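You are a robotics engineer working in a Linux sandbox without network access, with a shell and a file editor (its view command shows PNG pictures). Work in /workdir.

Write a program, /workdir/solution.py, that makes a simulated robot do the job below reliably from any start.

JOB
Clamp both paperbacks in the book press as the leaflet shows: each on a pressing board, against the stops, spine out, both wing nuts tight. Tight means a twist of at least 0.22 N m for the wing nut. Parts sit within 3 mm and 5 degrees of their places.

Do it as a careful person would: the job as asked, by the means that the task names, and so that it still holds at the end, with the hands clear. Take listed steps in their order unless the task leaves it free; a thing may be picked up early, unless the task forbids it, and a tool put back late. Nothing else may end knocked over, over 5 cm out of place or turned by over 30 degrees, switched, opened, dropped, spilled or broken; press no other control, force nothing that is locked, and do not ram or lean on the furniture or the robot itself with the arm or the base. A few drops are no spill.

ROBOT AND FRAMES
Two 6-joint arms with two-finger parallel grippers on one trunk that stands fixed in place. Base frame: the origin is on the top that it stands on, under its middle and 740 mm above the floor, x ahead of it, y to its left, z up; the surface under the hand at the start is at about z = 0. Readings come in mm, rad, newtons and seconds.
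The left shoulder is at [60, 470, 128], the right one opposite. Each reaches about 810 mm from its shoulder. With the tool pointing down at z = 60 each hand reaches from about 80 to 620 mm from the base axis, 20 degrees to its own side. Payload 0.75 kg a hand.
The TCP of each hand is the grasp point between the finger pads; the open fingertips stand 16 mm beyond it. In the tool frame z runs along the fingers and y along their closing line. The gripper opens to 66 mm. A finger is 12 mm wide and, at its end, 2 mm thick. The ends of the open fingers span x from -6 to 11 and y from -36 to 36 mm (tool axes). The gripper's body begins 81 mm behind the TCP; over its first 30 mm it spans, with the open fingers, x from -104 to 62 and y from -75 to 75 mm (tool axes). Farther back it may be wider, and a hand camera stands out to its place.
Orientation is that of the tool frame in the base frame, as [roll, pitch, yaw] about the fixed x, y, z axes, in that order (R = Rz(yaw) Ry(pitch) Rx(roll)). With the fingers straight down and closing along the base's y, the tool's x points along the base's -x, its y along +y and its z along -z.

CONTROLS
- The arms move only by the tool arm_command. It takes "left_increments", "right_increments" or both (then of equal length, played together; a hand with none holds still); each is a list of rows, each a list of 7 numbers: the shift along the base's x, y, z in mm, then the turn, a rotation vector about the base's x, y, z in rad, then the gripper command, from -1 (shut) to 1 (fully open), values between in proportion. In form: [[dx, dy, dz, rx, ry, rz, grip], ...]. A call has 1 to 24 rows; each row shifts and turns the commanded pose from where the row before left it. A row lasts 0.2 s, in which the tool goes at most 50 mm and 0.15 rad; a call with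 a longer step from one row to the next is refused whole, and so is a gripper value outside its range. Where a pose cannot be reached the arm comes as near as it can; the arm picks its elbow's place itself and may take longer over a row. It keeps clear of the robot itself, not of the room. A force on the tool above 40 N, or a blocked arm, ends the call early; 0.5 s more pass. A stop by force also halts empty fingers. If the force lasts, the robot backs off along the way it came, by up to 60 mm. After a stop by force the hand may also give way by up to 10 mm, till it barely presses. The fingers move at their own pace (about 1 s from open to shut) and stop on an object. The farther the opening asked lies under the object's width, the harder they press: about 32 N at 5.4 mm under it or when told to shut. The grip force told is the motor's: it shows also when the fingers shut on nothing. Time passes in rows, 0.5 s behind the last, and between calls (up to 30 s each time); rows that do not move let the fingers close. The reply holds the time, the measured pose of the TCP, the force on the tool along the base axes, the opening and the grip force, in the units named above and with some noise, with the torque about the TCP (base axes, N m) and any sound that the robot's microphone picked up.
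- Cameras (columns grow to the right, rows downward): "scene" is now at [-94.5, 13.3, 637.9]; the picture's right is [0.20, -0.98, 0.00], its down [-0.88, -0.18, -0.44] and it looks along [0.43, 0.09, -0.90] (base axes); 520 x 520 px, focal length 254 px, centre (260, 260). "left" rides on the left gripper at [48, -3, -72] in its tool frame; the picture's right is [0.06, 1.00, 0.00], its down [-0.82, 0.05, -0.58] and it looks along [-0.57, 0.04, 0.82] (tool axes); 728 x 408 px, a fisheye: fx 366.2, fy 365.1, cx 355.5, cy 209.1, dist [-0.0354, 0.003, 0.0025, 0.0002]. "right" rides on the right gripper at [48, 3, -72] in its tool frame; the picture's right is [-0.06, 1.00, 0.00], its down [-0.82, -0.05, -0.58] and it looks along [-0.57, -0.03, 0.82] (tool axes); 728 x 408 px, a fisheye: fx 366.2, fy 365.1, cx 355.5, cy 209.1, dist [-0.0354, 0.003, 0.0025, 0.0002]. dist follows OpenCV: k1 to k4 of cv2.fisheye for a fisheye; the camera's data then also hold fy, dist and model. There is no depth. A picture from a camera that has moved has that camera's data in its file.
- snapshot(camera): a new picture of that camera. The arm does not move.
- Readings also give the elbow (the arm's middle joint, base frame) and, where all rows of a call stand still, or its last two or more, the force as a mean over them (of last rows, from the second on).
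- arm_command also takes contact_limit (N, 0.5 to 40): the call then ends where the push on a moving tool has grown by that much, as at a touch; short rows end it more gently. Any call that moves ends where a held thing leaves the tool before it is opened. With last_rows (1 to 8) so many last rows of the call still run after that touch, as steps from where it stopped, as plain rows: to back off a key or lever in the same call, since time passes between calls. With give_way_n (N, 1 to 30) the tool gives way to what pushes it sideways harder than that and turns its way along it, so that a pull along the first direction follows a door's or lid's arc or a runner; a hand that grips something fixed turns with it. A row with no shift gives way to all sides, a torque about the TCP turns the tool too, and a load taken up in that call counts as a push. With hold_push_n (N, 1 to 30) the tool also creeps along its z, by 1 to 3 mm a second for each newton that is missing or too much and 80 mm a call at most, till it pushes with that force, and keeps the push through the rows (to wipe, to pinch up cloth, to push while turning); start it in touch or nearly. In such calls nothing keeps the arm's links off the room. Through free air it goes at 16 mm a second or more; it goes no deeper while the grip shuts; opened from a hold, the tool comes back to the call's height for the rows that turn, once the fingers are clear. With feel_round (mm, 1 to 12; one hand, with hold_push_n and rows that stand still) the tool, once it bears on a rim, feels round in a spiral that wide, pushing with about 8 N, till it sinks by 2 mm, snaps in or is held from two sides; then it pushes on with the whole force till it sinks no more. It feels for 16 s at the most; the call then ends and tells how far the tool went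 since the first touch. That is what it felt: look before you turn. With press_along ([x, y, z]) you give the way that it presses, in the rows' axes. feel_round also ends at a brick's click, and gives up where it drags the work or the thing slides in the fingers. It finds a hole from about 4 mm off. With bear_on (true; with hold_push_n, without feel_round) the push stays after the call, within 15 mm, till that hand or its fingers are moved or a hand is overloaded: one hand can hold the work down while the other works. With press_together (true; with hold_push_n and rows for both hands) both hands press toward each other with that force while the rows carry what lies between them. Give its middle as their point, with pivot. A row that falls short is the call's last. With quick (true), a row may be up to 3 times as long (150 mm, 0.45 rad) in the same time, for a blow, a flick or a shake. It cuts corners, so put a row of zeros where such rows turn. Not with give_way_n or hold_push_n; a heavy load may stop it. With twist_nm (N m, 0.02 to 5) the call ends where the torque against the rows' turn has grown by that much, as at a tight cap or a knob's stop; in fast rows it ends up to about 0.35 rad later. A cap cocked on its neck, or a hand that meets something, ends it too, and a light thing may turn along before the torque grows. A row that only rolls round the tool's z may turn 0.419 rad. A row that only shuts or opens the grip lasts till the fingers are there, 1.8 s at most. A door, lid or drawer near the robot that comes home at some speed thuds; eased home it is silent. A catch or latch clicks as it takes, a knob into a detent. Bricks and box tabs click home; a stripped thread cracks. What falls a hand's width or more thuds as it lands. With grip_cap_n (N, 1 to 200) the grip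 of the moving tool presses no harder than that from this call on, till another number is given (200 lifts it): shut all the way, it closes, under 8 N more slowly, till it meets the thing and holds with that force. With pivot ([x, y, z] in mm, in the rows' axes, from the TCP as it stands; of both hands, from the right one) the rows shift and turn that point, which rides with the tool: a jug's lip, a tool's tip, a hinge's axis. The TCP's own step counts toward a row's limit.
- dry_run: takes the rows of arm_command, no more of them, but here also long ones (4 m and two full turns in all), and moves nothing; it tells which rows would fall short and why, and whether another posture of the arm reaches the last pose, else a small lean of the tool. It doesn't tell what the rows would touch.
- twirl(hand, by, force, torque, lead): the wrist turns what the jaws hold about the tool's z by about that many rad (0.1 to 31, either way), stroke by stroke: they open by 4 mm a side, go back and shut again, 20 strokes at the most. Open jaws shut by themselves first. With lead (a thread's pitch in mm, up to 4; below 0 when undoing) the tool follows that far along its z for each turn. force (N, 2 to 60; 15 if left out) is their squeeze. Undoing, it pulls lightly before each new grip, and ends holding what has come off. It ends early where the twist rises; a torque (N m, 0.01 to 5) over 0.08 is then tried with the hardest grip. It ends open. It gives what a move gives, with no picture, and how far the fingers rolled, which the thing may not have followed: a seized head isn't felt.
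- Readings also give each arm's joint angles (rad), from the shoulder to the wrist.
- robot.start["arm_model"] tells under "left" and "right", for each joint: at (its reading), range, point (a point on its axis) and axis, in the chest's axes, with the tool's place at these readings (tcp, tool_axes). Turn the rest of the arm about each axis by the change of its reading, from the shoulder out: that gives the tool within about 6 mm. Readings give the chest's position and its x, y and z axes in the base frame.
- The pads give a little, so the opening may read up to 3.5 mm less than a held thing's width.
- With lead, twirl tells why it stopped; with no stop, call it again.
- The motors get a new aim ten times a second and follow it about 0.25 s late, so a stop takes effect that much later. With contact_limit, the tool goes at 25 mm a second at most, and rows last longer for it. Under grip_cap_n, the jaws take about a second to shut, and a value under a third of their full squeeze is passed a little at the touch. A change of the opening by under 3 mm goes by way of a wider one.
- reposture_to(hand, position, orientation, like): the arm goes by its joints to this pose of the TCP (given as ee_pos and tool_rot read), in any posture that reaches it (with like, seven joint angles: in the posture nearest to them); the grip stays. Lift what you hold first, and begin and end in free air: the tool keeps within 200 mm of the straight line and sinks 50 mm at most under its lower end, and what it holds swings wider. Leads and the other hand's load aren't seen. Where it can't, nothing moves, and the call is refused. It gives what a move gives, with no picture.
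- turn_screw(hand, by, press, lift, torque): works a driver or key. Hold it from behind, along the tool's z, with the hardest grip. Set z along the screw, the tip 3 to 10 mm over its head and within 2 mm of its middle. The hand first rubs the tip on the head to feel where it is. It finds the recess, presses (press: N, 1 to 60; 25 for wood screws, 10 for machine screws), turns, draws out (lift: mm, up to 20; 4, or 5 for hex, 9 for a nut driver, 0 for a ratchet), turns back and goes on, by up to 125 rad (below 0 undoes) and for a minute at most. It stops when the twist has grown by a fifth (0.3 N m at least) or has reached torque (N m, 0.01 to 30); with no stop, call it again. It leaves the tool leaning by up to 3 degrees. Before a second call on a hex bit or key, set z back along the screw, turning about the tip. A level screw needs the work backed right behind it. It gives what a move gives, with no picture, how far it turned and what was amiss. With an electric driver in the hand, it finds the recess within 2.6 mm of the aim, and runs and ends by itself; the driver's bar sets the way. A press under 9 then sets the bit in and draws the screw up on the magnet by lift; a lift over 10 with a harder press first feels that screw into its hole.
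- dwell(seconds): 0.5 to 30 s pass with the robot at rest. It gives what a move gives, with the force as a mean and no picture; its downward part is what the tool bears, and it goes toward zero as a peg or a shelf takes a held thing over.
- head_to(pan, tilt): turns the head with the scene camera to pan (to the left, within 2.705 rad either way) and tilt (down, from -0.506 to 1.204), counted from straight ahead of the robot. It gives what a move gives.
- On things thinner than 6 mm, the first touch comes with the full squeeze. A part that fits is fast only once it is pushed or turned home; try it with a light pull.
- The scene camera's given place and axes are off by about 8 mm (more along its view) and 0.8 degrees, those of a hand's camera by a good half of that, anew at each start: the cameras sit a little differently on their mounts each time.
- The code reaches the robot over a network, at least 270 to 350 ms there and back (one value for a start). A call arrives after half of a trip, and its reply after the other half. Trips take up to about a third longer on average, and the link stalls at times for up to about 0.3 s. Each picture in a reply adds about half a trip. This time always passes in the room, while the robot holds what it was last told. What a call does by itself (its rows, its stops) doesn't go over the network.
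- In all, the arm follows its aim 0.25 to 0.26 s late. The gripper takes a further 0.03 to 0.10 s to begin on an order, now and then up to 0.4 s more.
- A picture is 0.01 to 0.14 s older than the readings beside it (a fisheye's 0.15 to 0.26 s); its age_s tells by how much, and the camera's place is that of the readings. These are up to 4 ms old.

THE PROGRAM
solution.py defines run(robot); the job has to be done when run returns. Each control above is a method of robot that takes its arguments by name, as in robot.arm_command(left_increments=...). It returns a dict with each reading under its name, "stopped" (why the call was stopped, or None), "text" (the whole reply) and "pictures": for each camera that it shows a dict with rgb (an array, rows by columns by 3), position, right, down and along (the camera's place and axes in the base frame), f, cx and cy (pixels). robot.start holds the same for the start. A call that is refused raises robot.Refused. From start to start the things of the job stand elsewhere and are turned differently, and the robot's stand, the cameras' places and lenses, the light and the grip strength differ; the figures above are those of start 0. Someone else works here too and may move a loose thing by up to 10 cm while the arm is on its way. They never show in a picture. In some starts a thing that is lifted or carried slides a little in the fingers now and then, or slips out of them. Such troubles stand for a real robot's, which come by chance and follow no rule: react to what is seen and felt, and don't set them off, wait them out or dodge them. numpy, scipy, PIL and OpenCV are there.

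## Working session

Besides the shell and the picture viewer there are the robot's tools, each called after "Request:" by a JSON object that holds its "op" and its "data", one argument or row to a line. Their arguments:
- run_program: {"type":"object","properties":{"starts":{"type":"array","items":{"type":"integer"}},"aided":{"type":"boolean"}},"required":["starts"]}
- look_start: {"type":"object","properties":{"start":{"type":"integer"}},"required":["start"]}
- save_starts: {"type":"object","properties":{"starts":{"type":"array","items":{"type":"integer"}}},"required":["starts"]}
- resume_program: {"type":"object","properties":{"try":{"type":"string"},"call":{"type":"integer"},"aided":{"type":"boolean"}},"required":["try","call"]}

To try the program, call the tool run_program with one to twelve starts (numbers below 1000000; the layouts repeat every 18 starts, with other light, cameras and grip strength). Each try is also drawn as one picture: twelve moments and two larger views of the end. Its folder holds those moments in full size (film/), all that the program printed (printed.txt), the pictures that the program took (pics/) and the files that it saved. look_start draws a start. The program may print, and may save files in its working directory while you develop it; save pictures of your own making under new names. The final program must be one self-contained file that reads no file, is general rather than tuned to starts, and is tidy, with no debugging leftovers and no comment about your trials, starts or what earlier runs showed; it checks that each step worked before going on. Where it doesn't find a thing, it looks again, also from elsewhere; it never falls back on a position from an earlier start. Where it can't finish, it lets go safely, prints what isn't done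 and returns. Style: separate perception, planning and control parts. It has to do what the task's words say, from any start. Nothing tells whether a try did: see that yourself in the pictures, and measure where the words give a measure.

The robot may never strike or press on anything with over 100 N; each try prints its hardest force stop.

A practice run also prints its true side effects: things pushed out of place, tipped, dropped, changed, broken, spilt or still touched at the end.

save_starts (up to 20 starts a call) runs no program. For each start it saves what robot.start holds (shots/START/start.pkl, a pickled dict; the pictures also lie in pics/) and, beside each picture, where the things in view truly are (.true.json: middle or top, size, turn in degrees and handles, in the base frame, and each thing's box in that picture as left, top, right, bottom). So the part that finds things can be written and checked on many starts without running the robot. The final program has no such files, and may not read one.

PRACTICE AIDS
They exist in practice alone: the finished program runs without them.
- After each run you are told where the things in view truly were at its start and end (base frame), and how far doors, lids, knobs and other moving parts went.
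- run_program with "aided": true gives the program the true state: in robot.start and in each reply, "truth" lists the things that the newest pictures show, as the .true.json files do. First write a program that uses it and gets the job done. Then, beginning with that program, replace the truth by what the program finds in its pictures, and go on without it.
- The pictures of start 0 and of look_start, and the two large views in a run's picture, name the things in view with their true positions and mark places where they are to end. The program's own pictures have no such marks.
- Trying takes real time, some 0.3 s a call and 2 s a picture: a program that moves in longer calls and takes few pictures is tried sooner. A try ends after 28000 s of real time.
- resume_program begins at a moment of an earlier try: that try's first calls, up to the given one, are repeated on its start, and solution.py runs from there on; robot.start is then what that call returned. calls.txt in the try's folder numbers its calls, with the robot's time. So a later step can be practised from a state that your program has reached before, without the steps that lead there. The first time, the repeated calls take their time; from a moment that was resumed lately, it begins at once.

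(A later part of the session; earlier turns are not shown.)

```bash
cd /workdir && cat src/k_job.py
```

```text
# ============================================================================
# The job
# ============================================================================

class Job(Handler):
    """The leaflet's steps. Each can be taken up again from wherever it broke off."""

    SNUG, TIGHT = 0.24, 0.48

    def in_press(self, thing):
        return inverse(self.world.pose(self.press)) @ self.world.pose(thing)

    def on_press(self, hand, pose):
        """The tool pose that brings the held thing to a pose in the press's frame."""
        return hand.holding_at(self.world.pose(self.press) @ pose)

    def stow(self, thing, pose=None):
        """Takes a thing to lie in the press from now on."""
        self.world.place(thing, self.in_press(thing) if pose is None else pose, (1.5, 1.5, 1), 1, self.press)

    def adopt(self, thing):
        """Has a close look at a thing that was found in the press, and takes it to belong there."""
        name = nearer_hand(self.middle_of(thing))
        self.view(name, self.middle_of(thing), 230)
        self.inspect(self.hands[name], thing)
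        self.stow(thing)

    # ---- Boards and platen

    def holes(self, plate):
        return carry(self.in_press(plate), [-STUD_X * X, STUD_X * X])

    def plate_level(self, plate):
        return self.holes(plate)[:, 2].max()

    def over_studs(self, plate):
        return np.abs(np.abs(self.holes(plate)[:, :2]) - (STUD_X, 0)).max() < 7

    def on_studs(self, thing):
        known = thing in (*self.boards, self.platen) and thing in self.world.values
        return known and self.over_studs(thing) and BED - 6 < self.plate_level(thing) < STUD_TOP - 5

    def plate_goal(self, hand, level, x=0.0, y=0.0, twist=0.0):
        """The tool pose that has the held plate square to the press, the nearer way round."""
        yaw = np.pi * round(yaw_of(self.in_press(self.world.held(hand.name))) / np.pi)
        return self.on_press(hand, flat(x, y, level, yaw + twist))

    def rub(self, hand, level, pattern, force):
        """Rubs the held plate about while it presses down."""
        hand.trace([self.plate_goal(hand, level, *point) for point in pattern], push=-force * Z)
        self.check_hold(hand, self.stack)

    def thread_plate(self, hand, plate, seat):
        """Brings the held plate over the studs and gets their tips into its holes."""
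        self.eyes.look("scene", self.press)
        yaw = np.pi * round(yaw_of(inverse(self.world.pose(self.press)) @ seat) / np.pi)
        for aside in (-75, 75):
            tool = self.on_press(hand, flat(0, aside, STUD_TOP + 25, yaw))
            if self.planner.choose([(0, hand.name, [tool])], [plate], margin=10.0)[0]:
                hand.travel(tool)
                self.check_hold(hand, self.stack[1:], self.press)
        hand.travel(self.on_press(hand, flat(0, 0, STUD_TOP + (14 if plate is self.platen else 55), yaw)))
        self.check_hold(hand, self.stack)
        hand.glide(self.plate_goal(hand, STUD_TOP + 14))
        self.check_hold(hand, self.stack)
        held = self.world.values[plate]
        for guess in guesses():
            require(separation(held, self.world.values[plate])[1] < 20 * DEG, f"the {plate.name} turns in the fingers")
            if not self.over_studs(plate):
                self.raise_clear(hand, 0)
            hand.settle(self.plate_goal(hand, STUD_TOP + 2.5, *guess), 0.6)
            self.rub(hand, STUD_TOP - 1, guess + wiggle(1.4), 7.0)
            if STUD_TOP - 5 < self.plate_level(plate) < STUD_TOP - 1:
                self.rub(hand, STUD_TOP - 5, guess + wiggle(1.4), 7.0)
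            if self.on_studs(plate):
                return
        raise Trouble(f"the {plate.name} doesn't go on the studs")

    def lower_plate(self, hand, plate, height):
        """Takes the held plate down the studs, rubbing it free where it sticks."""
        stuck, reached = 0, self.plate_level(plate)
        height = max(height, BED - carry(inverse(self.world.values[plate]), FINGERTIP * Z)[2])
        while reached > height + 2 + min(stuck, 3):
            require(stuck < 8, f"the {plate.name} sticks on the studs")
            level = max(reached - 30, THREAD_END if reached > THREAD_END - 2 else 0, height)
            if not stuck and reached > level + 3.5:
                hand.glide(self.plate_goal(hand, level), pace=4.0, touching=True, push=-2 * Z)
                self.check_hold(hand, self.stack)
            else:
                self.rub(hand, max(reached - 2, height), star(min(3.0 + stuck, 5.0), 2.0 * stuck), 5.0 + stuck / 2)
            before, reached = reached, self.plate_level(plate)
            stuck = stuck + 1 if reached > before - 2.5 else 0
        hand.glide(self.plate_goal(hand, reached), touching=True)

    def lies_flat(self, plate, height):
        return plate in self.stack and np.abs(self.holes(plate)[:, 2] - height).max() < 3

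    def fit_plate(self, plate, height):
        """Threads a board or the platen on both studs and lays it at this height."""
        self.search(plate)
        if self.on_studs(plate) and not self.world.holder(plate):
            self.adopt(plate)
            if self.lies_flat(plate, height):
                return
        if self.on_studs(plate) and self.world.holder(plate):
            hand = self.hands[self.world.holder(plate)]
        else:
            hand, seat = self.fetch(plate, lambda: plate_stops(self.world.pose(self.press), height))
            if not self.on_studs(plate):
                self.thread_plate(hand, plate, seat)
        self.lower_plate(hand, plate, height)
        self.let_go(hand)
        self.stow(plate, flat(0, 0, height, np.pi * round(yaw_of(self.in_press(plate)) / np.pi)))
        hand.lift(STUD_TOP + 35 - hand.pose[2, 3] + FINGERTIP)
        self.inspect(hand, plate)
        require(self.lies_flat(plate, height), f"the {plate.name} doesn't lie flat")

    # ---- Books

    def misfit(self, book, height):
        """A book's offsets from its seat along and across the press, and its turn."""
        return to_twist(inverse(book_seat(book, height)) @ self.in_press(book))[[0, 1, 5]]

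    def lay_book(self, book, height):
        """Stands a book on its fore edge on the board and lets the spine down on the lower finger.

        If only one of its ends is easy to push later, it is laid a little towards that end.
        """
        seat = self.world.pose(self.press) @ book_seat(book, height)
        tools = {side: self.planner.pusher(book, seat @ book_face(side), 6, END_GAP)[1] for side in (-1, 1)}
        aside = sum(3.0 * side for side, tool in tools.items() if tool is not None and tool[1, 2] > -0.25)
        hand, pose = self.fetch(book, lambda: book_stops(self.world.pose(self.press), book, height))
        tilt = angle_between(pose[:3, 2], Z)
        tilted, lying = (shift(aside * X) @ book_tilted(book, height, angle) for angle in (tilt, 0))
        hand.travel(self.on_press(hand, shift(35 * Z) @ tilted @ shift(-70 * Y)))
        self.eyes.look("scene", self.press, besides=[book])
        self.check_hold(hand, self.stack)
        hand.settle(self.on_press(hand, shift(18 * Z) @ tilted @ shift(-25 * Y)), 2.0, 2)
        self.check_hold(hand, self.stack)
        hand.settle(self.on_press(hand, shift(6 * Z) @ tilted), 0.8)
        self.check_hold(hand, self.stack)
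        hand.settle(self.on_press(hand, shift(4 * Z) @ tilted), 0.6)
        hand.glide(self.on_press(hand, tilted), pace=1.5, touching=True, push=-3 * Z)
        start, spread_by, press = hand.pose, (Drive.OPEN - hand.drive.gap) / 2, self.world.pose(self.press)
        self.stow(book, lying)
        self.world.doubt(book, self.world.upright(book, (3, 4, 0), (0, 0, 3)))
        hand.drive.open_to(Drive.OPEN)
        edge = np.array([0, -BOOK_WIDTH / 2, book.shape.bounds[0, 2]])
        support = carry(press @ tilted, edge - spread_by * Z)
        arc = [*np.linspace(tilt - np.arctan2(spread_by, BOOK_WIDTH), 7 * DEG, 5), -3 / BOOK_WIDTH]
        poses = [shift(carry(press @ shift(aside * X) @ book_tilted(book, height, angle), edge) - support) @ start for angle in arc]
        hand.glide(*poses[:-1], pace=4.0)
        hand.settle(poses[-2], 1.5, 2)
        hand.glide(poses[-1], pace=4.0)
        hand.settle(poses[-1], 1.5, 1)
        hand.glide(shift(-BOOK_RETREAT * (press @ tilted)[:3, 1]) @ poses[-1], pace=6.0)
        hand.lift(45)
        self.inspect(hand, book)

    def push_book(self, book, height, side, beyond):
        """Pushes a book's spine (side 0) or an end to its seat and so far beyond; tells whether a hand could."""
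        world, gap = self.world, END_GAP if side else Drive.OPEN

        def course():
            """Where the push leaves the book in the press, and how far before that the fingers may meet it."""
            (x, y, yaw), seat = self.misfit(book, height), book_seat(book, height)
            way = max(side * x if side else -y, 0) + gap / 2 * abs(yaw)
            return shift(y * Y if side else x * X) @ seat, way

        def goal(ahead, up=0.0):
            return world.pose(self.press) @ pushed @ book_face(side) @ shift(0, ahead, up) @ tool

        (pushed, way), tool = course(), np.eye(4)
        name, tool = self.planner.pusher(book, goal(0), way, gap)
        if not name:
            return False
        hand = self.use(name)
        hand.travel(goal(-way - 22, 75))
        hand.drive.open_to(Drive.OPEN)
        if not self.inspect(hand, book):
            self.use(name).travel(goal(-way - 22, 75))
        pushed, way = course()
        hand.drive.open_to(gap)
        hand.glide(goal(-way - 14, 25), goal(-way - 12))
        hand.settle(goal(-way - 6), 1.2, 3)
        hand.glide(goal(beyond - 2), pace=2.0, touching=not side)
        hand.glide(goal(beyond), pace=1.5, touching=not side)
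        hand.glide(goal(-12), goal(-22, 75))
        self.stow(book, pushed)
        world.doubt(book, world.upright(book, (3, 2, 0), (0, 0, 2)))
        hand.drive.open_to(Drive.OPEN)
        self.inspect(hand, book)
        return True

    def seat_book(self, book, height):
        """Lays a book on its board and brings it against the stops and to the middle."""
        if book in self.stack:
            self.adopt(book)
        else:
            self.lay_book(book, height)
        at_stops, beyond = np.inf, {-1: 0.0, 1: 0.0}
        for _ in range(8):
            x, y, yaw = self.misfit(book, height)
            side = np.sign(x)
            if y < max(at_stops - 1.5, -4.0) or abs(yaw) > 1.5 * DEG:
                require(self.push_book(book, height, 0, 2.0), f"no hand reaches the spine of the {book.name}")
                at_stops = self.misfit(book, height)[1]
            elif abs(x) > 1.8 and self.push_book(book, height, side, beyond[side]):
                beyond[side] = np.clip(beyond[side] + 0.7 * side * self.misfit(book, height)[0], -3, 4)
            else:
                require(abs(x) < 3.3, f"no hand reaches the end of the {book.name}")
                return
        raise Trouble(f"the {book.name} doesn't come to its place")

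    # ---- Wing nuts

    def nut_level(self, nut):
        return self.in_press(nut)[2, 3]

    def on_a_stud(self, nut):
        astray = np.hypot(*np.abs(self.in_press(nut)[:2, 3]) - (STUD_X, 0))
        return not self.world.holder(nut) and astray < 6 and self.stack_top - 8 < self.nut_level(nut) < STUD_TOP

    def start_nut(self, nut):
        """Sets a nut on the tip of a free stud."""
        taken = [np.sign(self.in_press(other)[0, 3]) for other in self.nuts if other in self.stack]
        sides = [side for side in (-1, 1) if side not in taken]
        hand, seat = self.fetch(nut, lambda: nut_stops(self.world.pose(self.press), sides))
        seat, around = levelled(inverse(self.world.pose(self.press)) @ seat, 0), [self.press, self.platen]
        side = np.sign(seat[0, 3])

        def goal(level, x=0.0, y=0.0):
            return self.on_press(hand, shift(x, y, 0) @ on_stud(side, level, yaw_of(seat)))

        hand.travel(goal(STUD_TOP + 40))
        self.check_hold(hand, around)
        hand.settle(goal(STUD_TOP + 12), 1.0)
        self.check_hold(hand, around)
        for guess in guesses()[:, :2]:
            hand.settle(goal(STUD_TOP + 3, *guess), 0.6)
            hand.trace([goal(STUD_TOP - 3, *guess + point[:2]) for point in wiggle(1.0)], push=-5 * Z)
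            self.check_hold(hand, around)
            if self.nut_level(nut) < STUD_TOP - 2.5:
                break
        require(self.nut_level(nut) < STUD_TOP - 2.5, "the wing nut doesn't go on the stud")
        hand.glide(hand.pose, touching=True)
        self.let_go(hand)
        self.stow(nut, on_stud(side, THREAD_START, yaw_of(self.in_press(nut))))
        self.world.doubt(nut, self.world.upright(nut, (0, 0, 1.5), (2, 2, 4)))
        hand.withdraw(25)
        self.inspect(hand, nut)

    def reach_nut(self, nut):
        """Sets the fingertips between the wings of a nut on its stud; returns the hand."""
        name, lean = self.planner.turner(nut)
        require(name, "no hand can turn the wing nut")
        hand = self.use(name)

        def entry():
            tools = between_wings(self.world.pose(nut), lean) @ np.array([turn(0 * Z), turn(np.pi * Z)])
            return tools[np.abs(self.world.joints_for(name, tools)[0][:, 5] + ROLL_END - np.pi / 2).argmin()]

        def wind_up():
            hand.drive.anchor()
            hand.drive.roll(self.world.joints_for(name, entry())[0][5] - hand.drive.joints[5])

        for _ in range(3):
            above = entry() @ shift(-25 * Z)
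            if separation(hand.pose, above)[0] < 10 and angle_between(hand.pose[:3, 2], above[:3, 2]) < 0.1:
                wind_up()
            else:
                hand.travel(above)
            hand.drive.open_to(STROKE_GAP)
            if self.inspect(hand, nut):
                if separation(hand.pose, entry())[1] > 0.3:
                    wind_up()
                hand.settle(entry(), 1.5, 3)
                return hand
        raise Trouble("the wing nut is out of sight")

    def turn_nut(self, nut, limit=None):
        """Gives a nut up to half a turn; with a limit by steps, and tells whether its twist reached that."""
        hand = self.reach_nut(nut)
        drive, start = hand.drive, hand.drive.joints[5]
        end = min(start + FREE_ROLL + np.pi, ROLL_END)
        if limit is None:
            reached = bool(drive.roll(end - start, 0.25, twist_nm=self.SNUG))
        else:
            stopped = drive.roll(FREE_ROLL - 10 * DEG)
            for _ in range(60):
                if stopped or drive.twist >= limit or drive.joints[5] > end - 0.1:
                    break
                stopped = drive.roll((12 if drive.twist < 0.17 else 3) * DEG * (1 if limit == self.SNUG else 0.4))
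            astray = np.hypot(*(inverse(self.world.pose(nut)) @ hand.pose @ shift(FINGERTIP * Z))[:2, 3])
            reached = drive.twist >= limit and astray < 7
        turned = max(drive.joints[5] - start - FREE_ROLL, 0)
        self.world.values[nut] = self.world.values[nut] @ flat(0, 0, -PITCH * turned / (2 * np.pi), -turned)
        self.world.doubt(nut, self.world.upright(nut, (0.1, 0.1, 0.2), (0.5, 0.5, 10)))
        if drive.roll(-0.4):
            drive.roll(-0.2)
        hand.glide(hand.pose @ shift(-24 * Z))
        return reached

    def screw_on(self, nut, height):
        """Starts a nut and runs it down to just over the platen at this height."""
        self.search(nut)
        if nut not in self.stack:
            if self.on_a_stud(nut):
                self.adopt(nut)
            else:
                self.start_nut(nut)
        for _ in range(24):
            if not self.on_a_stud(nut):
                self.world.place(nut, self.world.pose(nut), 3, 3)
                raise Trouble("the wing nut isn't on its stud")
            level = self.nut_level(nut)
            if level < height + 2.2 or (self.turn_nut(nut) and level < height + 3.5):
                return
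        raise Trouble("the wing nut doesn't run down")

    def tighten(self, height):
        """Keeps the platen level by always turning the higher nut, and raises the twist by turns."""
        for nut in self.nuts:
            if nut not in self.stack:
                self.screw_on(nut, height)
        for limit in (self.SNUG, self.TIGHT, 0.9 * self.TIGHT):
            loose = list(self.nuts)
            for _ in range(14):
                if loose:
                    nut = max(loose, key=self.nut_level)
                    if self.turn_nut(nut, limit):
                        loose.remove(nut)
            require(not loose, "a wing nut doesn't get tight")
        require(all(self.nut_level(nut) < height + 2.5 for nut in self.nuts), "a wing nut is stuck above the platen")

    # ---- The whole

    def steps(self):
        """What is to be done, in words and as calls."""
        steps, height = [("find the press", self.calibrate)], BED
        for which, board, book in zip(("first", "second"), self.boards, self.books):
            steps.append((f"put in the {which} board", functools.partial(self.fit_plate, board, height)))
            steps.append((f"put in the {book.name}", functools.partial(self.seat_book, book, height + BOARD_THICK)))
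            height += BOARD_THICK + np.ptp(book.shape.bounds[:, 2])
        steps.append(("put on the platen", functools.partial(self.fit_plate, self.platen, height)))
        for which, nut in zip(("first", "second"), self.nuts):
            steps.append((f"screw on the {which} wing nut", functools.partial(self.screw_on, nut, height + PLATEN_THICK)))
        return steps + [("tighten the wing nuts", functools.partial(self.tighten, height + PLATEN_THICK))]

    def attempt(self, step):
        """Does a step, getting clear and beginning again after trouble; tells whether it was done."""
        for _ in range(8):
            try:
                step()
                return True
            except (Trouble, np.linalg.LinAlgError) as trouble:
                print(f"Trouble: {trouble}.")
                for hand in self.hands.values():
                    with contextlib.suppress(Trouble):
                        self.get_clear(hand)
                if not any(self.on_studs(self.world.held(hand)) for hand in HANDS):
                    with contextlib.suppress(Trouble):
                        self.scan()
        return False

    def get_clear(self, hand):
        """Backs a hand out of whatever it is at; it keeps what it has a hold of."""
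        thing = self.world.held(hand.name)
        hand.drive.send(np.zeros((4, 6)))
        if thing and self.has_hold(hand):
            if not self.on_studs(thing):
                self.raise_clear(hand, 25)
            self.check_hold(hand, self.stack)
        elif separation(hand.pose, hand.home)[0] > 40:
            if thing:
                self.world.forget(thing)
            if not hand.drive.opening:
                hand.drive.open_to(min(hand.drive.gap + 14, Drive.OPEN))
            hand.withdraw(35)
            hand.lift(40)

    def leave(self):
        """Sets down what the hands still hold and takes them out of the way."""
        for hand in self.hands.values():
            thing = self.world.held(hand.name)
            if thing and not self.on_studs(thing):
                with contextlib.suppress(Trouble):
                    leg = self.planner.next_leg(thing, self.free_places(thing))
                    require(leg, f"there is no place for the {thing.name}")
                    self.set_down(hand, leg.stop.poses[0])
            if self.world.held(hand.name):
                with contextlib.suppress(Trouble):
                    hand.lift(-lowest(thing.shape, self.world.pose(thing)), pace=4.0, contact_limit=18.0)
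                self.let_go(hand)
                with contextlib.suppress(Trouble):
                    self.get_clear(hand)
        self.attempt(self.park)


def run(robot):
    job = Job(robot)
    steps = job.steps()
    try:
        while steps and job.attempt(steps[0][1]):
            steps.pop(0)
    except Exception as error:
        print(f"Broken off by {error!r}.")
    job.leave()
    print("Not done: " + ", ".join(words for words, _ in steps) + "." if steps else "Both paperbacks are clamped.")
```

```bash
cd /workdir && cat src/j_skills.py src/h_hand.py src/f_drive.py
```

```text
# ============================================================================
# Control: finding, taking and setting down things
# ============================================================================

class Handler:
    """Knows the things on the table and gets any of them into a hand that can put it in its place."""

    def __init__(self, robot):
        self.link = Link(robot)
        self.world = World({hand: Drive(self.link, hand) for hand in HANDS})
        self.eyes, self.router = Eyes(self.link, self.world), Router(self.world)
        self.planner = Planner(self.world, self.router)
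        self.hands = {hand: Hand(hand, self.world, self.router) for hand in HANDS}
        self.press, self.leaflet = Thing("press", press_shape(), [shift(0, 0, 0)]), Thing("leaflet", leaflet_shape())
        self.boards, self.nuts = [make_board(), make_board()], [make_nut(), make_nut()]
        self.books, self.platen = [make_book("green"), make_book("pink")], make_platen()
        self.kinds = [[self.press], self.boards, self.books[:1], self.books[1:], [self.platen], self.nuts]
        self.rack, self.clutter, self.grasps = Thing("parts holder", rack_shape()), Thing("clutter", Shape()), {}

    @property
    def stack(self):
        """The press and what lies in it."""
        return [self.press] + [thing for thing, carrier in self.world.carrier.items() if carrier is self.press]

    @property
    def stack_top(self):
        return BED + sum(PLATEN_THICK if thing is self.platen else np.ptp(thing.shape.bounds[:, 2])
                         for thing in self.stack[1:] if thing not in self.nuts)

    def kind_of(self, thing):
        return next(kind for kind in self.kinds if thing in kind)

    def middle_of(self, thing):
        return carry(self.world.pose(thing), thing.shape.bounds.mean(0))

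    def use(self, name):
        """Gives a hand the room to work in."""
        self.hands[HANDS[name == "left"]].park()
        return self.hands[name]

    def park(self):
        for hand in self.hands.values():
            hand.park()

    def scan(self, pan=0.0, tilt=1.0):
        """Brings all loose things up to date from a scene picture, with the hands out of the way."""
        world = self.world
        self.park()
        self.link.call("head_to", pan=pan, tilt=tilt)
        picture = self.eyes.picture("scene")
        for kind in self.kinds:
            for thing in kind:
                loose = thing in world.values and thing not in world.carrier
                if loose and not self.eyes.see(picture, thing) and thing not in (self.press, *self.nuts):
                    world.forget(thing)
            self.eyes.find(picture, kind)
        if self.rack not in world.values and all(book in world.values for book in self.books):
            rack = rack_under(*map(world.pose, self.books))
            if rack is not None:
                world.place(self.rack, rack, (12, 12, 0.5), (0.2, 0.2, 3))
                self.eyes.see(picture, self.rack, roving=False)
        camera = world.camera("scene", picture)
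        leaflet = find_leaflet(picture, camera)
        if leaflet is not None:
            world.place(self.leaflet, leaflet, 10, 3)
        if not pan:
            nuts = [nut for nut in self.nuts if nut in world.values and not self.eyes.vague(nut)]
            self.clutter.shape = clutter_shape(picture, camera, self.eyes.bare_table(picture, 1, nuts), world.values.get(self.leaflet))
            world.place(self.clutter, np.eye(4), 10, 3)
            self.planner.bare = self.eyes.bare_table(picture, 3, nuts)
        return picture

    def search(self, thing):
        """Looks round with the head, then with the hands, till the thing is known."""
        for pan, tilt in ((0.0, 1.0), (0.5, 1.0), (-0.5, 1.0), (0.0, 1.2)):
            if not self.confirm(thing):
                self.eyes.find(self.scan(pan, tilt), self.kind_of(thing), [self.stack_top])
        places = [np.array([x, y, 0]) for x, y in itertools.product((400, 200, 560, 40), (-280, -80, 120, 340))]
        round_press = [self.middle_of(self.press)] * 2 if self.press in self.world.values else []
        for place in round_press + self.eyes.refuted[thing.name][::-1] + places:
            if not self.confirm(thing):
                self.examine(thing, place, 330, [self.world.tool(nearer_hand(place))])
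        require(self.confirm(thing), f"the {thing.name} isn't to be seen")

    def confirm(self, thing):
        """Tells whether a thing is known, after closer looks if it was only vaguely seen."""
        for _ in range(3):
            if self.eyes.vague(thing):
                self.look_closer(thing)
        return thing in self.world.values

    def look_closer(self, thing):
        """Finds a loose thing anew with a hand's camera. Where two looks show none, the scene camera is no more believed."""
        point, views, self.eyes.doubtful[thing] = self.middle_of(thing), [], True
        for _ in range(2):
            self.examine(thing, point, 170 + 0.75 * np.ptp(thing.shape.bounds[:, 0]), views)
            if thing in self.world.values and not self.eyes.vague(thing):
                return
            views.append(self.world.tool(nearer_hand(point)))
        self.eyes.refuted[thing.name].append(point)

    def examine(self, thing, point, distance, unlike=()):
        """Looks for a thing with a hand's camera, in place of any vague idea of its kind; it may lie askew on something."""
        name, kind = nearer_hand(point), self.kind_of(thing)
        aimed = self.view(name, point, distance, unlike)
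        for other in filter(self.eyes.vague, kind):
            self.world.forget(other)
        if aimed:
            picture = self.eyes.picture(name)
            self.eyes.find(picture, kind, [4.0, 22.0, BED, self.stack_top])
            by_press = self.press in self.world.values and np.hypot(*(point - self.middle_of(self.press))[:2]) < 150
            self.eyes.find(picture, [thing], np.arange(8, STUD_TOP + 1 if by_press else 30, 14), askew=6.0)

    def view(self, name, point, distance, unlike=()):
        """Aims a hand's camera at a point, if it can."""
        tool = self.planner.viewpoint(name, point, distance, unlike)
        if tool is not None:
            hand = self.use(name)
            hand.travel(tool)
            hand.drive.open_to(Drive.OPEN)
        return tool is not None

    def inspect(self, hand, thing):
        """Makes sure of where a thing is, from elsewhere if need be; tells whether the first look did."""
        views = []
        for name in (hand.name, hand.name, *HANDS):
            if views and not self.view(name, self.middle_of(thing), 230, views):
                continue
            if self.eyes.look(name, thing, besides=[other for other in self.stack if other is not thing]):
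                return not views
            views.append(self.world.tool(name))
        self.world.forget(thing)
        raise Trouble(f"the {thing.name} isn't where it was put")

    def calibrate(self):
        """Finds each arm's and camera's errors by looking at the press from several sides."""
        world, press = self.world, self.press
        for name in HANDS:
            self.eyes.check_fingers(name)
        self.search(press)
        world.place(press, levelled(world.pose(press), 0), (30, 30, 0.4), (0.15, 0.15, 5))
        for name in HANDS:
            views, seen = [], 0
            for thing in [press, self.platen, *self.boards, press] * 2:
                while seen < 4 and thing in world.values and self.view(name, self.middle_of(thing), 290, views):
                    views.append(world.tool(name))
                    if not self.eyes.look(name, thing):
                        break
                    seen += 1
            require(seen, f"the {name} hand's camera sees nothing that it knows")

    def fetch(self, thing, targets):
        """Takes a thing so that a hand can bring it to one of the targets; returns the hand and that target."""
        for _ in range(8):
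            leg = self.first_leg(thing, targets)
            hand = self.use(leg.hand)
            if self.world.holder(thing) or self.take(hand, thing, leg.grasp):
                if leg.final:
                    return hand, leg.stop.poses[0]
                self.set_down(hand, leg.stop.poses[0])
        raise Trouble(f"the {thing.name} doesn't stay where it was")

    def first_leg(self, thing, targets):
        """The way straight to a target, else to a place for another grasp; a nut may be taken there anyhow."""
        self.search(thing)
        holder = self.world.holder(thing)
        makeshift = holder and not self.grasps[holder].width
        leg = not makeshift and self.planner.next_leg(thing, targets())
        if not leg:
            places = self.free_places(thing)
            self.search(thing)
            leg = not makeshift and self.planner.next_leg(thing, targets(), places)
        if not leg and thing in self.nuts:
            leg = self.planner.makeshift_leg(thing, self.eyes.bare_table(self.scan(), 7))
        if not leg and not holder:
            self.world.place(thing, self.world.pose(thing), 10, 5)
            self.look_closer(thing)
        require(leg, f"no hand can bring the {thing.name} to its place")
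        return leg

    def free_places(self, thing):
        """Where a thing may stand for a while: on the bare table, and a nut also on the platen's handle."""
        places = self.planner.free_places(thing, self.eyes.bare_table(self.scan(), 7), thing.rests[:2])
        if self.world.holder(thing):
            places += [stop_at(shift(8 * Z) @ place.poses[0], 2 * Planner.REGRASP) for place in places]
        if thing in self.nuts and self.platen in self.stack:
            handle = self.world.pose(self.platen)
            places += [stop_at(handle @ flat(x, 0, HANDLE_TOP, yaw), 2 * Planner.REGRASP, 24)
                       for x in (-35, 0, 35) for yaw in np.arange(0, 360, 15) * DEG]
        return places

    def reach_for(self, hand, thing, grasp):
        """Shuts the fingers on a thing, looking on the way; gives up if it isn't where the grasp was planned."""
        world, planned = self.world, self.world.pose(thing)
        beside = [self.rack] * (thing in self.nuts and self.rack in world.values)
        for back in (110, 45, 24):
            tool = world.pose(thing) @ grasp.pose @ shift(-back * Z)
            if back > 30:
                hand.travel(tool)
            else:
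                hand.settle(tool, 2.0, 2)
            hand.drive.open_to(grasp.opening)
            picture = self.eyes.picture(hand.name)
            if not self.eyes.see(picture, thing):
                world.forget(thing)
                self.eyes.find(picture, self.kind_of(thing))
                return False
            for other in beside:
                self.eyes.see(picture, other, roving=False)
            distance, angle = separation(planned, world.pose(thing))
            if distance > 35 or angle > 0.35 or not self.planner.serves(thing, stop_at(world.pose(thing)), hand.name, grasp, -2.0):
                return False
        hand.settle(world.pose(thing) @ grasp.pose, 1.2, 3)
        hand.drive.open_to(0)
        fits = abs(hand.drive.gap - grasp.width + 1) < 3.5 if grasp.width else hand.drive.gap > 1
        require(fits, f"the fingers missed the {thing.name}")
        return True

    def take(self, hand, thing, grasp):
        """Grasps a thing and lifts it, unless it is in the press; tells whether it was there."""
        stowed = thing in self.stack
        try:
            if not self.reach_for(hand, thing, grasp):
                return False
        except Trouble:
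            thing.shun(grasp)
            raise
        in_tool = inverse(hand.pose) @ self.world.pose(thing)
        in_tool = shift(-carry(in_tool, grasp.pose[:3, 3])[1] * Y) @ in_tool
        self.world.place(thing, in_tool, 1.5, 2.0, hand.name)
        self.grasps[hand.name] = grasp
        if not stowed:
            self.raise_clear(hand, 40)
        self.check_hold(hand)
        return True

    def raise_clear(self, hand, least):
        """Lifts the held thing by at least so much, and over the studs if it is among them."""
        thing = self.world.held(hand.name)
        pose, press = self.world.pose(thing), self.world.pose(self.press)
        among = np.hypot(*(pose - press)[:2, 3]) < 130 and clearance(thing.shape, pose, self.press.shape, press) < 10
        hand.lift(max(least, among * (STUD_TOP + 10 - lowest(thing.shape, pose))), pace=8.0)

    def has_hold(self, hand):
        return hand.drive.gap > max(self.grasps[hand.name].width - 5, 1.0)

    def check_hold(self, hand, besides=(), *sought):
        """Makes sure that a hand still has its thing, and sees how it lies in the fingers."""
        thing = self.world.held(hand.name)
        require(self.has_hold(hand), f"the {thing.name} slipped out")
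        self.eyes.look(hand.name, thing, *sought, besides=besides)

    def set_down(self, hand, pose):
        """Stands the held thing on what is below this pose."""
        hand.travel(hand.holding_at(shift(40 * Z) @ pose))
        self.check_hold(hand)
        hand.settle(hand.holding_at(shift(8 * Z) @ pose), 1.5, 3)
        hand.glide(hand.holding_at(shift(-1.5 * Z) @ pose), pace=3.0, touching=True)
        thing = self.let_go(hand)
        self.world.place(thing, shift(*(self.world.pose(thing) - pose)[:2, 3], 0) @ pose, (2, 2, 0.7), (0.7, 0.7, 3))
        hand.withdraw(40)
        if not self.grasps[hand.name].width:
            self.look_closer(thing)
        elif not self.eyes.look(hand.name, thing):
            self.world.forget(thing)

    def let_go(self, hand):
        thing = self.world.held(hand.name)
        self.world.place(thing, self.world.pose(thing), 3, 3)
        hand.drive.open_to(self.grasps[hand.name].opening)
        return thing


class Hand:
    """Moves a tool to true poses."""

    def __init__(self, name, world, router):
        self.name, self.world, self.router, self.drive = name, world, router, world.drives[name]

    @property
    def pose(self):
        return self.world.tool(self.name)

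    @property
    def home(self):
        shoulder = self.drive.arm.shoulder
        return pointing((shoulder[0] + 210, 1.06 * shoulder[1], 300), Y, -Z)

    def paced(self, leg, pace):
        """A leg as rows of at most so many mm, that begin and end softly."""
        tools = [self.drive.arm.tool(joints) for joints in leg]
        gaps = np.array([separation(a, b) for a, b in zip(tools, tools[1:])])
        efforts = np.maximum.reduce([gaps[:, 0], 280 * gaps[:, 1], 260 * np.abs(np.diff(leg, axis=0)).max(1)])
        along = np.append(0, np.cumsum(efforts + 1e-9))
        count = int(np.ceil(along[-1] / pace)) + 2 * (along[-1] > 12)
        speeds = np.minimum(np.minimum(np.arange(count), np.arange(count)[::-1]) + 1, 3)
        marks = along[-1] * np.cumsum(speeds) / speeds.sum()
        return list(np.column_stack([np.interp(marks, along, column) for column in np.transpose(leg)]))

    def holding_at(self, pose):
        """The tool pose that brings the held thing to this pose."""
        return pose @ inverse(self.world.values[self.world.held(self.name)])

    def go(self, path, **options):
        """Follows joint readings; goes on after an alarm about a lost load if the fingers still have it."""
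        gap, load = self.drive.gap, self.world.held(self.name)
        stopped = self.drive.follow(path, **options)
        if stopped and "left the tool" in stopped and abs(self.drive.gap - gap) < 2:
            nearest = np.abs(np.array(path) - self.drive.joints).max(1).argmin()
            stopped = self.drive.follow(path[nearest:], **options)
        if load and (stopped or options.get("touching")):
            self.world.doubt(load, spread((0.8, 0.2, 0.8), (0.4, 2, 0.4), inverse(self.world.values[load])))
        require(not stopped, f"the {self.name} hand was {stopped}")

    def travel(self, goal):
        """Goes to a pose in free air, or as near as the arm reaches, round what is in the way."""
        self.drive.anchor()
        goal = self.router.drawn_in(self.name, goal)
        legs = self.router.route(self.name, goal, 15 * DEG) or self.router.route(self.name, goal)
        require(legs, f"the {self.name} hand has no free way")
        self.go([row for leg in legs for row in self.paced(leg, 24.0 if self.world.held(self.name) else 34.0)], rest=2)

    def park(self):
        if separation(self.pose, self.home)[0] > 40:
            self.travel(self.home)

    def glide(self, *goals, pace=12.0, **options):
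        """Goes along straight lines."""
        poses = [self.pose, *goals]
        path = np.vstack([self.router.line(self.name, a, b) for a, b in zip(poses, poses[1:])])
        require(np.abs(np.diff(path, axis=0)).max() < 0.3, f"the {self.name} arm can't follow the line")
        self.go(self.paced(path, pace), **options)

    def trace(self, poses, **options):
        """Passes through tool poses, one to a row, in touch with something."""
        self.go(self.world.joints_for(self.name, poses)[0], touching=True, **options)

    def settle(self, goal, within=0.8, tries=4, lever=100.0):
        """Goes to a pose and corrects till it is off by no more than this sideways."""
        for _ in range(tries):
            off = goal[:3, 3] - self.pose[:3, 3]
            if max(np.hypot(*off[:2]), abs(off[2]) / 1.5, lever * separation(goal, self.pose)[1]) < within:
                break
            self.glide(goal, pace=8.0)

    def withdraw(self, distance):
        self.glide(self.router.drawn_in(self.name, self.pose @ shift(-distance * Z)))

    def lift(self, height, **options):
        self.glide(self.router.drawn_in(self.name, shift(height * Z) @ self.pose), **options)


# ============================================================================
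# Control: one arm's motion
# ============================================================================

class Link:
    """The robot with its newest readings."""

    def __init__(self, robot):
        self.robot, self.readings = robot, dict(robot.start)

    def call(self, control, **arguments):
        try:
            reply = getattr(self.robot, control)(**arguments)
        except self.robot.Refused as refusal:
            raise Trouble(f"{control} was refused: {refusal}") from refusal
        self.readings.update(reply)
        return reply


class Drive:
    """Moves an arm's joint readings along paths, leading each joint by its friction and its load."""

    BAND = np.array([1.3, 12.5, 4.5, 0.8, 3.5, 2.8]) / 1000
    NOTCH = np.array([0.9, 1.0, 1.2, 1.8, 1.8, 1.8]) / 1000
    STIFFNESS = np.array([400, 380, 400, 150, 150, 60]) * 1000.0
    OPEN = 66.0

    def __init__(self, link, hand):
        self.link, self.hand = link, hand
        self.arm = Kinematics(link.readings["arm_model"][hand], link.readings["chest position"])
        self.aim, self.sag, self.lead = self.joints, np.zeros(6), np.zeros(6)
        self.opening, self.anchored = self.OPEN, False

    def read(self, name):
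        return np.array(self.link.readings[f"{self.hand}_{name}"])

    @property
    def joints(self):
        return self.read("joint angles")[self.arm.used] * self.arm.signs

    @property
    def gap(self):
        return float(self.read("finger_gap"))

    def anchor(self):
        """Makes the commanded pose a known one again, as it isn't at first and after a stop."""
        if not self.anchored:
            self.anchored, aim = True, self.joints + self.sag
            pose, like = self.arm.tool(aim), self.read("joint angles").tolist()
            self.link.call("reposture_to", hand=self.hand, position=pose[:3, 3].tolist(), like=like,
                           orientation=Rotation.from_matrix(pose[:3, :3]).as_euler("xyz").tolist())
            self.aim, self.lead = aim, np.zeros(6)

    def send(self, steps, **options):
        """Plays rows of shifts and turns; returns why they were stopped, if they were."""
        grip = float(np.clip(2 * self.opening / self.OPEN - 1, -1, 1))
        rows = [[*map(float, step), grip] for step in steps]
        for first in range(0, len(rows), 24):
            reply = self.link.call("arm_command", **{f"{self.hand}_increments": rows[first:first + 24]}, **options)
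            if reply["stopped"]:
                self.aim, self.lead, self.anchored = self.joints, np.zeros(6), False
                return reply["stopped"]
        return None

    def open_to(self, opening):
        if opening != self.opening:
            self.opening = opening
            self.send(np.zeros((1, 6)))

    def roll(self, angle, pace=0.4, **options):
        """Turns the last joint alone, clockwise as seen from behind the tool."""
        count, axis = int(abs(angle) / pace) + 1, self.arm.tool(self.aim)[:3, 2]
        self.aim = self.aim + angle * np.eye(6)[5]
        return self.send([np.r_[0 * Z, axis * angle / count]] * count + [np.zeros(6)] * 2, **options)

    @property
    def twist(self):
        """The torque that the last joint gives, clockwise as seen from behind the tool."""
        return float(-self.read("torque") @ self.arm.tool(self.joints)[:3, 2])

    def follow(self, path, touching=False, push=(0, 0, 0), rest=1, **options):
        """Passes through these joint readings, one to a row, while a push of the tool (N) builds up.

        In touch with something, a lag isn't taken for sag.
        """
        start = previous = self.joints
        pose, steps, plain = self.arm.tool(self.aim), [], self.aim - self.lead
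        side = np.clip((plain - start - self.sag) / self.BAND, -1, 1)
        needed = np.abs(np.array(path) - start).max(0) > self.NOTCH
        lead = np.r_[push, np.cross(pose[:3, 3], push)] @ self.arm.screws(start) / self.STIFFNESS
        for joints, fresh in zip(path, np.minimum(np.arange(1, len(path) + 1) / min(len(path), 4), 1)):
            side = np.clip(side + 2 * (joints - previous) / self.NOTCH, -1, 1)
            self.aim = np.where(needed, joints + self.sag + side * self.BAND, plain) + fresh * lead + (1 - fresh) * self.lead
            previous, before, pose = joints, pose, self.arm.tool(self.aim)
            step = np.concatenate([pose[:3, 3] - before[:3, 3], rotation_of(pose @ inverse(before))])
            parts = int(max(np.linalg.norm(step[:3]) / 49, np.linalg.norm(step[3:]) / 0.149)) + 1
            steps += [step / parts] * parts
        self.lead = lead
        stopped = self.send(steps + [np.zeros(6)] * rest, **options)
        if not touching and not stopped:
            lag = self.aim - self.joints
            slid = np.abs(self.joints - start) > 3 * self.NOTCH
            self.sag = np.where(slid, lag - side * self.BAND, np.clip(self.sag, lag - self.BAND, lag + self.BAND))
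        return stopped
```

```bash
cd /workdir && cat dev/dbg.py; cat mock.sh; cat /tmp/x.py
```

```text
import time,pickle
np.set_printoptions(suppress=True,precision=1,linewidth=190)
_log=open('log.txt','w');_t0=time.time();_S={}
def log(*a):
    print('[%3d]'%_S.get('n',0),*a,file=_log);_log.flush()
def tw(T): return to_twist(T)*[1,1,1,1/DEG,1/DEG,1/DEG]
_call=Link.call
def _c(self,control,**k):
    r=_call(self,control,**k);_S['n']=_S.get('n',0)+1;_S['link']=self
    if r.get('stopped'): log('STOPPED',control,r['stopped'])
    for w in('thud','click','crack','sound'):
        if w in r.get('text',''): log('SOUND',[l for l in r['text'].split('\n') if w in l]);break
    if r.get('truth'): _S.setdefault('truth',{}).update({n:[t for t in r['truth'] if t['name']==n] for n in{t['name'] for t in r['truth']}})
    return r
Link.call=_c
def truth(name):
    return [(t['centre'],t['yaw'],t['tilt']) for t in _S.get('truth',{}).get(name,[])]
_pic=Eyes.picture
def _p(self,name,**k):
    p=_pic(self,name,**k);p.n=_S['n'];p.k=_S['k']=_S.get('k',0)+1;p.over=p.data['rgb'][:,:,::-1].copy();return p
Eyes.picture=_p
def _draw(p,shape,T,col,screens=()):
    s=Sighting(p,shape,T,screens)
    for x in s.pixels[s.clear]: cv2.circle(p.over,tuple((x*8).round().astype(int)),6,col,-1,cv2.LINE_AA,3)
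    cv2.imwrite('ov_%04d_%s.jpg'%(p.n,p.name),p.over[::-1,::-1] if p.name!='scene' else p.over,[1,88])
_match=match
def match(picture,shape,expected,cov,screens=()):
    f=_match(picture,shape,expected,cov,screens)
    if _S.get('record'):
        with open('matches.pkl','ab') as o: pickle.dump(dict(n=picture.n,k=picture.k,name=picture.name,clear=np.packbits(picture.clear>0),white=_S['job'].eyes.white[picture.name],what=_S.get('what'),colour=shape.colour,expected=expected,cov=cov,screens=[(a.boxes,b) for a,b in screens],pose=f.pose,share=f.share,count=f.count,contrast=f.contrast),o)
    _S.setdefault('fits',[]).append(f);return f
_see=Eyes.see
def _s(self,p,thing,**k):
    _S['what']=thing.name;w=self.world;rel=w.relation(p.name,p,thing);P0=w.pose(thing);_S['fits']=[];sc=self.screens(p,[thing]);cov=w.covariance.copy()
    f=_see(self,p,thing,**k);g=f or _S['fits'][0]
    c2=w.covariance;w.covariance=cov;chi=w.weigh(g,rel)[2];w.covariance=c2
    _draw(p,thing.shape,g.pose,(0,0,255) if f else (255,0,255),sc)
    _S['what']=None;P=w.pose(thing);mid=shift(thing.shape.bounds.mean(0))
    log(' see',p.name,thing.name,'OK' if f else 'FAIL',' '.join('(%d %.2f %.2f)'%(x.count,x.share,x.contrast) for x in _S['fits']),'chi %.0f'%chi,'d',tw(inverse(rel[0]@mid)@g.pose@mid),'at',(P@mid)[:3,3],'yaw %.1f'%(yaw_of(P)/DEG),'up',P[:3,2]/DEG,('held %s'%tw(_S['job'].grasps[w.holder(thing)].pose@w.values[thing]) if w.holder(thing) else ''))
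    return f
Eyes.see=_s
def state(h,goal=None,tag=''):
    d=h.drive;P=h.pose
    log(tag,h.name,'at',P[:3,3],('err %s %s'%(P[:3,3]-goal[:3,3],rotation_of(P@inverse(goal))/DEG) if goal is not None else ''),'F',d.read('contact_force'),'T',np.array2string(d.read('torque'),precision=2),'gap',d.gap,d.read('grasp_force'))
def calib(w):
    for h in HANDS: log(h,'off',w.values[h,'offsets']/DEG,'sd',np.sqrt(np.diag(w.covariance)[w.slots[h,'offsets']])/DEG,'mount',tw(inverse(MOUNTS[h])@w.values[h,'mount']),'slack',tw(w.values[h,'slack']))
    log('scene',tw(w.values['scene']))

_leg=Planner.next_leg
def _l(self,thing,targets,between=(),**k):
    t=time.process_time();r=_leg(self,thing,targets,between,**k)
    log('PLAN',thing.name,'places',len(between),'%.1fs'%(time.process_time()-t),r and (r.hand,'grasp',[i for i,g in enumerate(thing.grasps) if g is r.grasp],'final' if r.final else 'via',tw(r.stop.poses[0])))
    return r
Planner.next_leg=_l
def everything(j): return [j.press,j.leaflet]+j.boards+j.books+[j.platen]+j.nuts+[j.rack,j.clutter]
def save(j,tag):
    E=everything(j);k=lambda x:E.index(x) if isinstance(x,Thing) else x;w=j.world
    d=dict(values={k(a):v for a,v in w.values.items()},slots={k(a):v for a,v in w.slots.items()},cov=w.covariance,carrier={k(a):k(b) for a,b in w.carrier.items()},last=w.last,
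      drives={h:(x.aim,x.sag,x.opening,x.lead) for h,x in w.drives.items()},readings={a:v for a,v in j.link.readings.items() if a!='truth'},white=j.eyes.white,doubtful={k(a):v for a,v in j.eyes.doubtful.items()},grasps={h:tuple(g) for h,g in j.grasps.items()},clutter=j.clutter.shape.boxes,n=_S['n'],extra=_S.get('extra'))
    pickle.dump(d,open('%s.pkl'%tag,'wb'));log('SAVED',tag,'call',_S['n'])
def load(robot,path):
    d=pickle.load(open(path,'rb'))
    class R:
        start={**d['readings'],**{k:v for k,v in robot.start.items() if k!='pictures'},'pictures':pickle.load(open('/workdir/shots/0/start.pkl','rb'))['pictures']}
        def __getattr__(s,n): return getattr(robot,n)
    j=Job(R());E=everything(j);k=lambda x:E[x] if isinstance(x,int) else x;w=j.world
    w.values={k(a):v for a,v in d['values'].items()};w.slots={k(a):v for a,v in d['slots'].items()};w.covariance=d['cov'];w.carrier={k(a):k(b) for a,b in d['carrier'].items()};w.last=d['last']
    for h,x in w.drives.items():
        x.aim,x.sag,x.opening,x.lead=d['drives'][h];log(h,'joint diff',(x.joints-np.array(d['readings'][h+'_joint angles'])[x.arm.used]*x.arm.signs)*1000)
    j.clutter.shape.boxes=d.get('clutter',j.clutter.shape.boxes);j.eyes.white=d['white'];j.eyes.doubtful={k(a):v for a,v in d['doubtful'].items()} if 'doubtful' in d else {k(a):v<32 for a,v in d['pixels'].items()};j.grasps={h:Grasp(*g) for h,g in d['grasps'].items()};_S['n']=d['n'];_S['job']=j;_S['extra']=d.get('extra')
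    return j

_follow=Drive.follow
def _fo(self,path,touching=False,**k):
    q0=self.joints;r=_follow(self,path,touching,**k)
    if _S.get('record'):
        with open('drive.pkl','ab') as o: pickle.dump(dict(n=_S['n'],hand=self.hand,q0=q0,goal=np.array(path[-1]),before=np.array(path[max(-2,-len(path))]),q=self.joints,aim=self.aim,sag=self.sag,touching=touching,F=self.read('contact_force'),T=self.read('torque'),tool=self.arm.tool(self.joints),screws=self.arm.screws(self.joints),held=getattr(_S['job'].world.held(self.hand),'name',None)),o)
    return r
Drive.follow=_fo

import traceback
import builtins;_print=builtins.print
def print(*a,**k):
    _print(*a,**k)
    if 'file' not in k: log('PRINT',*a)
def _wrap(cls,name,before=None,after=None):
    f=getattr(cls,name)
    @functools.wraps(f)
    def g(self,*a,**k):
        if before: before(self,*a,**k)
        r=f(self,*a,**k)
        if after: after(self,r,*a,**k)
        return r
    setattr(cls,name,g)
def _ch(j,r,hand,*a,**k):
    t=j.world.held(hand.name);state(hand,None,'hold')
    if np.hypot(*j.in_press(t)[:2,3])<160: log('   in press',t.name,tw(j.in_press(t)),'holes %s'%j.holes(t)[:,2] if t in j.boards+[j.platen] else '')
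_wrap(Job,'check_hold',after=_ch)
_wrap(Job,'inspect',after=lambda j,r,h,t:log('INSPECT',t.name,r,tw(j.in_press(t))))
_wrap(Job,'push_book',before=lambda j,b,h,s,e:log('PUSH',s,'%.1f'%e,j.misfit(b,h)/(1,1,DEG)),after=lambda j,r,b,h,s,e:log('PUSHED',s,r,j.misfit(b,h)/(1,1,DEG)))
_wrap(Job,'seat_book',after=lambda j,r,b,h:log('SEATED',j.misfit(b,h)/(1,1,DEG)))
_wrap(Job,'get_clear',before=lambda j,h:state(h,None,'CLEAR'))
_wrap(Job,'calibrate',after=lambda j,r:calib(j.world))
_wrap(Job,'scan',after=lambda j,r,*a:log('SCAN',[(t.name[:5],list(map(round,j.middle_of(t))),round(yaw_of(j.world.pose(t))/DEG)) for t in j.world.things if t not in j.world.carrier and t is not j.clutter]))
_wrap(Planner,'turner',after=lambda p,r,n:_S.__setitem__('turner',r))
def _rn(j,h,n):
    _S['rolls']=[];_S['j6']=h.drive.joints[5];_S['off']=(inverse(j.world.pose(n))@h.pose@shift(16*Z))[:3,3]
_wrap(Job,'reach_nut',after=_rn)
_wrap(Drive,'roll',after=lambda d,r,a,*x,**k:_S.setdefault('rolls',[]).append('%.0f:%.2f'%((d.joints[5]-_S.get('j6',0))/DEG,d.twist)))
_wrap(Job,'turn_nut',after=lambda j,r,n,limit=None:log('TURN',j.nuts.index(n),_S['turner'][0],'lean %.0f'%(np.linalg.norm(_S['turner'][1])/DEG),'limit',limit,r,'level %.1f'%j.nut_level(n),'off',_S['off'],' '.join(_S['rolls'])))
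def _at(j,step):
    _S['job']=j;_S['step']=_S.get('step',-1)+1;log('STEP',_S['step'],getattr(step,'func',step).__name__,'t',j.link.readings['time_s'],'cpu %.0f'%time.process_time())
    if _S['step']: save(j,'step%d'%_S['step'])
_wrap(Job,'attempt',before=_at)
_att=Job.attempt
def _a2(j,step):
    try: return _att(j,step)
    except Exception: log('CRASH',traceback.format_exc()[-900:]);raise
Job.attempt=_a2
_wrap(Router,'route',after=lambda s,r,h,g,d=0:(r is None) and log('NOROUTE',h,'%.2f'%d,g[:3,3]))
_run=run
def run(robot):
    _S['step']=-1;_S['n']=0;_S['record']=type(robot).__name__!='Mock'
    try: _run(robot)
    except Exception: print(traceback.format_exc()[-700:])
def resume(robot,path,step):
    j=load(robot,path);steps=j.steps()[step:];_S['step']=step-1
    try:
        while steps and j.attempt(steps[0][1]): steps.pop(0)
        j.leave();print('left',len(steps))
    except Exception: print(traceback.format_exc()[-700:])
_wrap(Job,'examine',after=lambda j,r,th,pt,*a:log('EXAMINE',pt,[(t.name[:5],list(map(round,j.middle_of(t))),round(yaw_of(j.world.pose(t))/DEG),'%.2f %.2f'%tuple(j.world.pose(t)[2,[0,2]])) for t in j.kind_of(th) if t in j.world.values]))
#!/bin/bash
export OMP_NUM_THREADS=1 OPENBLAS_NUM_THREADS=1
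(python /workdir/dev/mock.py 0 1 2 3 4 5 6 7 8 > /tmp/a.txt 2>&1 & python /workdir/dev/mock.py 9 10 11 12 13 14 15 16 17 > /tmp/b.txt 2>&1; wait); cat /tmp/a.txt /tmp/b.txt
def run(robot):
    j=load(robot,'/workdir/runs/028_start71/step4.pkl');_S['step']=2;_S['record']=True
    print(j.attempt(j.steps()[3][1]));j.leave()
```

```bash
cd /workdir && for s in 76 77 81; do echo == $s; grep -E "STEP|SAVED|PRINT" runs/031_start$s/log.txt | cut -c1-150 | head -40; done; sed -n '452,456p' runs/031_start76/calls.txt | cut -c1-200; sed -n '551,555p' runs/031_start77/calls.txt | cut -c1-200;  sed -n '297,301p' runs/031_start81/calls.txt | cut -c1-200
```

```text
== 76
[  0] STEP 0 calibrate t 0.0 cpu 1
[ 30] STEP 1 fit_plate t 110.2 cpu 39
[ 30] SAVED step1 call 30
[ 70] STEP 2 seat_book t 215.3 cpu 57
[ 70] SAVED step2 call 70
[150] STEP 3 fit_plate t 402.0 cpu 79
[150] SAVED step3 call 150
[192] STEP 4 seat_book t 506.7 cpu 93
[192] SAVED step4 call 192
[265] STEP 5 fit_plate t 667.5 cpu 109
[265] SAVED step5 call 265
[335] STEP 6 screw_on t 823.2 cpu 132
[335] SAVED step6 call 335
[445] STEP 7 screw_on t 1107.5 cpu 181
[445] SAVED step7 call 445
[459] PRINT Trouble: no hand can bring the wing nut to its place.
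[465] PRINT Trouble: no hand can bring the wing nut to its place.
[471] PRINT Trouble: no hand can bring the wing nut to its place.
[477] PRINT Trouble: no hand can bring the wing nut to its place.
[481] STEP 8 park t 1207.9 cpu 231
[481] SAVED step8 call 481
[481] PRINT Not done: screw on the second wing nut, tighten the wing nuts.
== 77
[  0] STEP 0 calibrate t 0.0 cpu 1
[ 28] STEP 1 fit_plate t 107.8 cpu 41
[ 28] SAVED step1 call 28
[ 74] STEP 2 seat_book t 222.0 cpu 61
[ 74] SAVED step2 call 74
[153] STEP 3 fit_plate t 404.5 cpu 82
[153] SAVED step3 call 153
[209] STEP 4 seat_book t 536.6 cpu 99
[209] SAVED step4 call 209
[281] STEP 5 fit_plate t 692.5 cpu 114
[281] SAVED step5 call 281
[317] STEP 6 screw_on t 782.4 cpu 128
[317] SAVED step6 call 317
[426] STEP 7 screw_on t 1057.5 cpu 174
[426] SAVED step7 call 426
[443] PRINT Trouble: the wing nut slipped out.
[497] PRINT Trouble: the right hand was stopped in row 1 (right hand): the held thing left the tool; the commanded pose is now the measured one.
[547] PRINT Trouble: the left hand was stopped in row 9 (left hand): the held thing left the tool; the commanded pose is now the measured one.
[617] PRINT Trouble: the wing nut isn't to be seen.
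[624] STEP 8 park t 1642.7 cpu 321
[624] SAVED step8 call 624
[624] PRINT Not done: screw on the second wing nut, tighten the wing nuts.
== 81
[  0] STEP 0 calibrate t 0.0 cpu 1
[ 30] STEP 1 fit_plate t 114.9 cpu 41
[ 30] SAVED step1 call 30
[ 80] STEP 2 seat_book t 239.7 cpu 66
[ 80] SAVED step2 call 80
[153] STEP 3 fit_plate t 402.0 cpu 81
[153] SAVED step3 call 153
[190] STEP 4 seat_book t 483.2 cpu 93
[190] SAVED step4 call 190
[204] PRINT Trouble: the right hand was stopped in row 5 (right hand): the held thing left the tool; the commanded pose is now the measured one.
[260] STEP 5 fit_plate t 632.3 cpu 112
[260] SAVED step5 call 260
[299] STEP 6 screw_on t 721.0 cpu 126
[299] SAVED step6 call 299
[302] PRINT Trouble: no hand can bring the wing nut to its place.
[308] PRINT Trouble: no hand can bring the wing nut to its place.
[314] PRINT Trouble: no hand can bring the wing nut to its place.
[320] PRINT Trouble: no hand can bring the wing nut to its place.
[324] STEP 7 park t 789.3 cpu 163
[324] SAVED step7 call 324
[324] PRINT Not done: screw on the first wing nut, screw on the second wing nut, tighten the wing nuts.
452 1132.1 s snapshot
453 1135.3 s arm_command
454 1135.6 s snapshot
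455 1141.5 s arm_command
456 1142.8 s head_to
551 1392.0 s arm_command
552 1393.7 s arm_command
553 1394.8 s reposture_to
554 1399.5 s arm_command
555 1400.8 s head_to
297 718.8 s arm_command
298 721.0 s arm_command
299 721.3 s snapshot
300 728.5 s arm_command
301 729.8 s head_to
```

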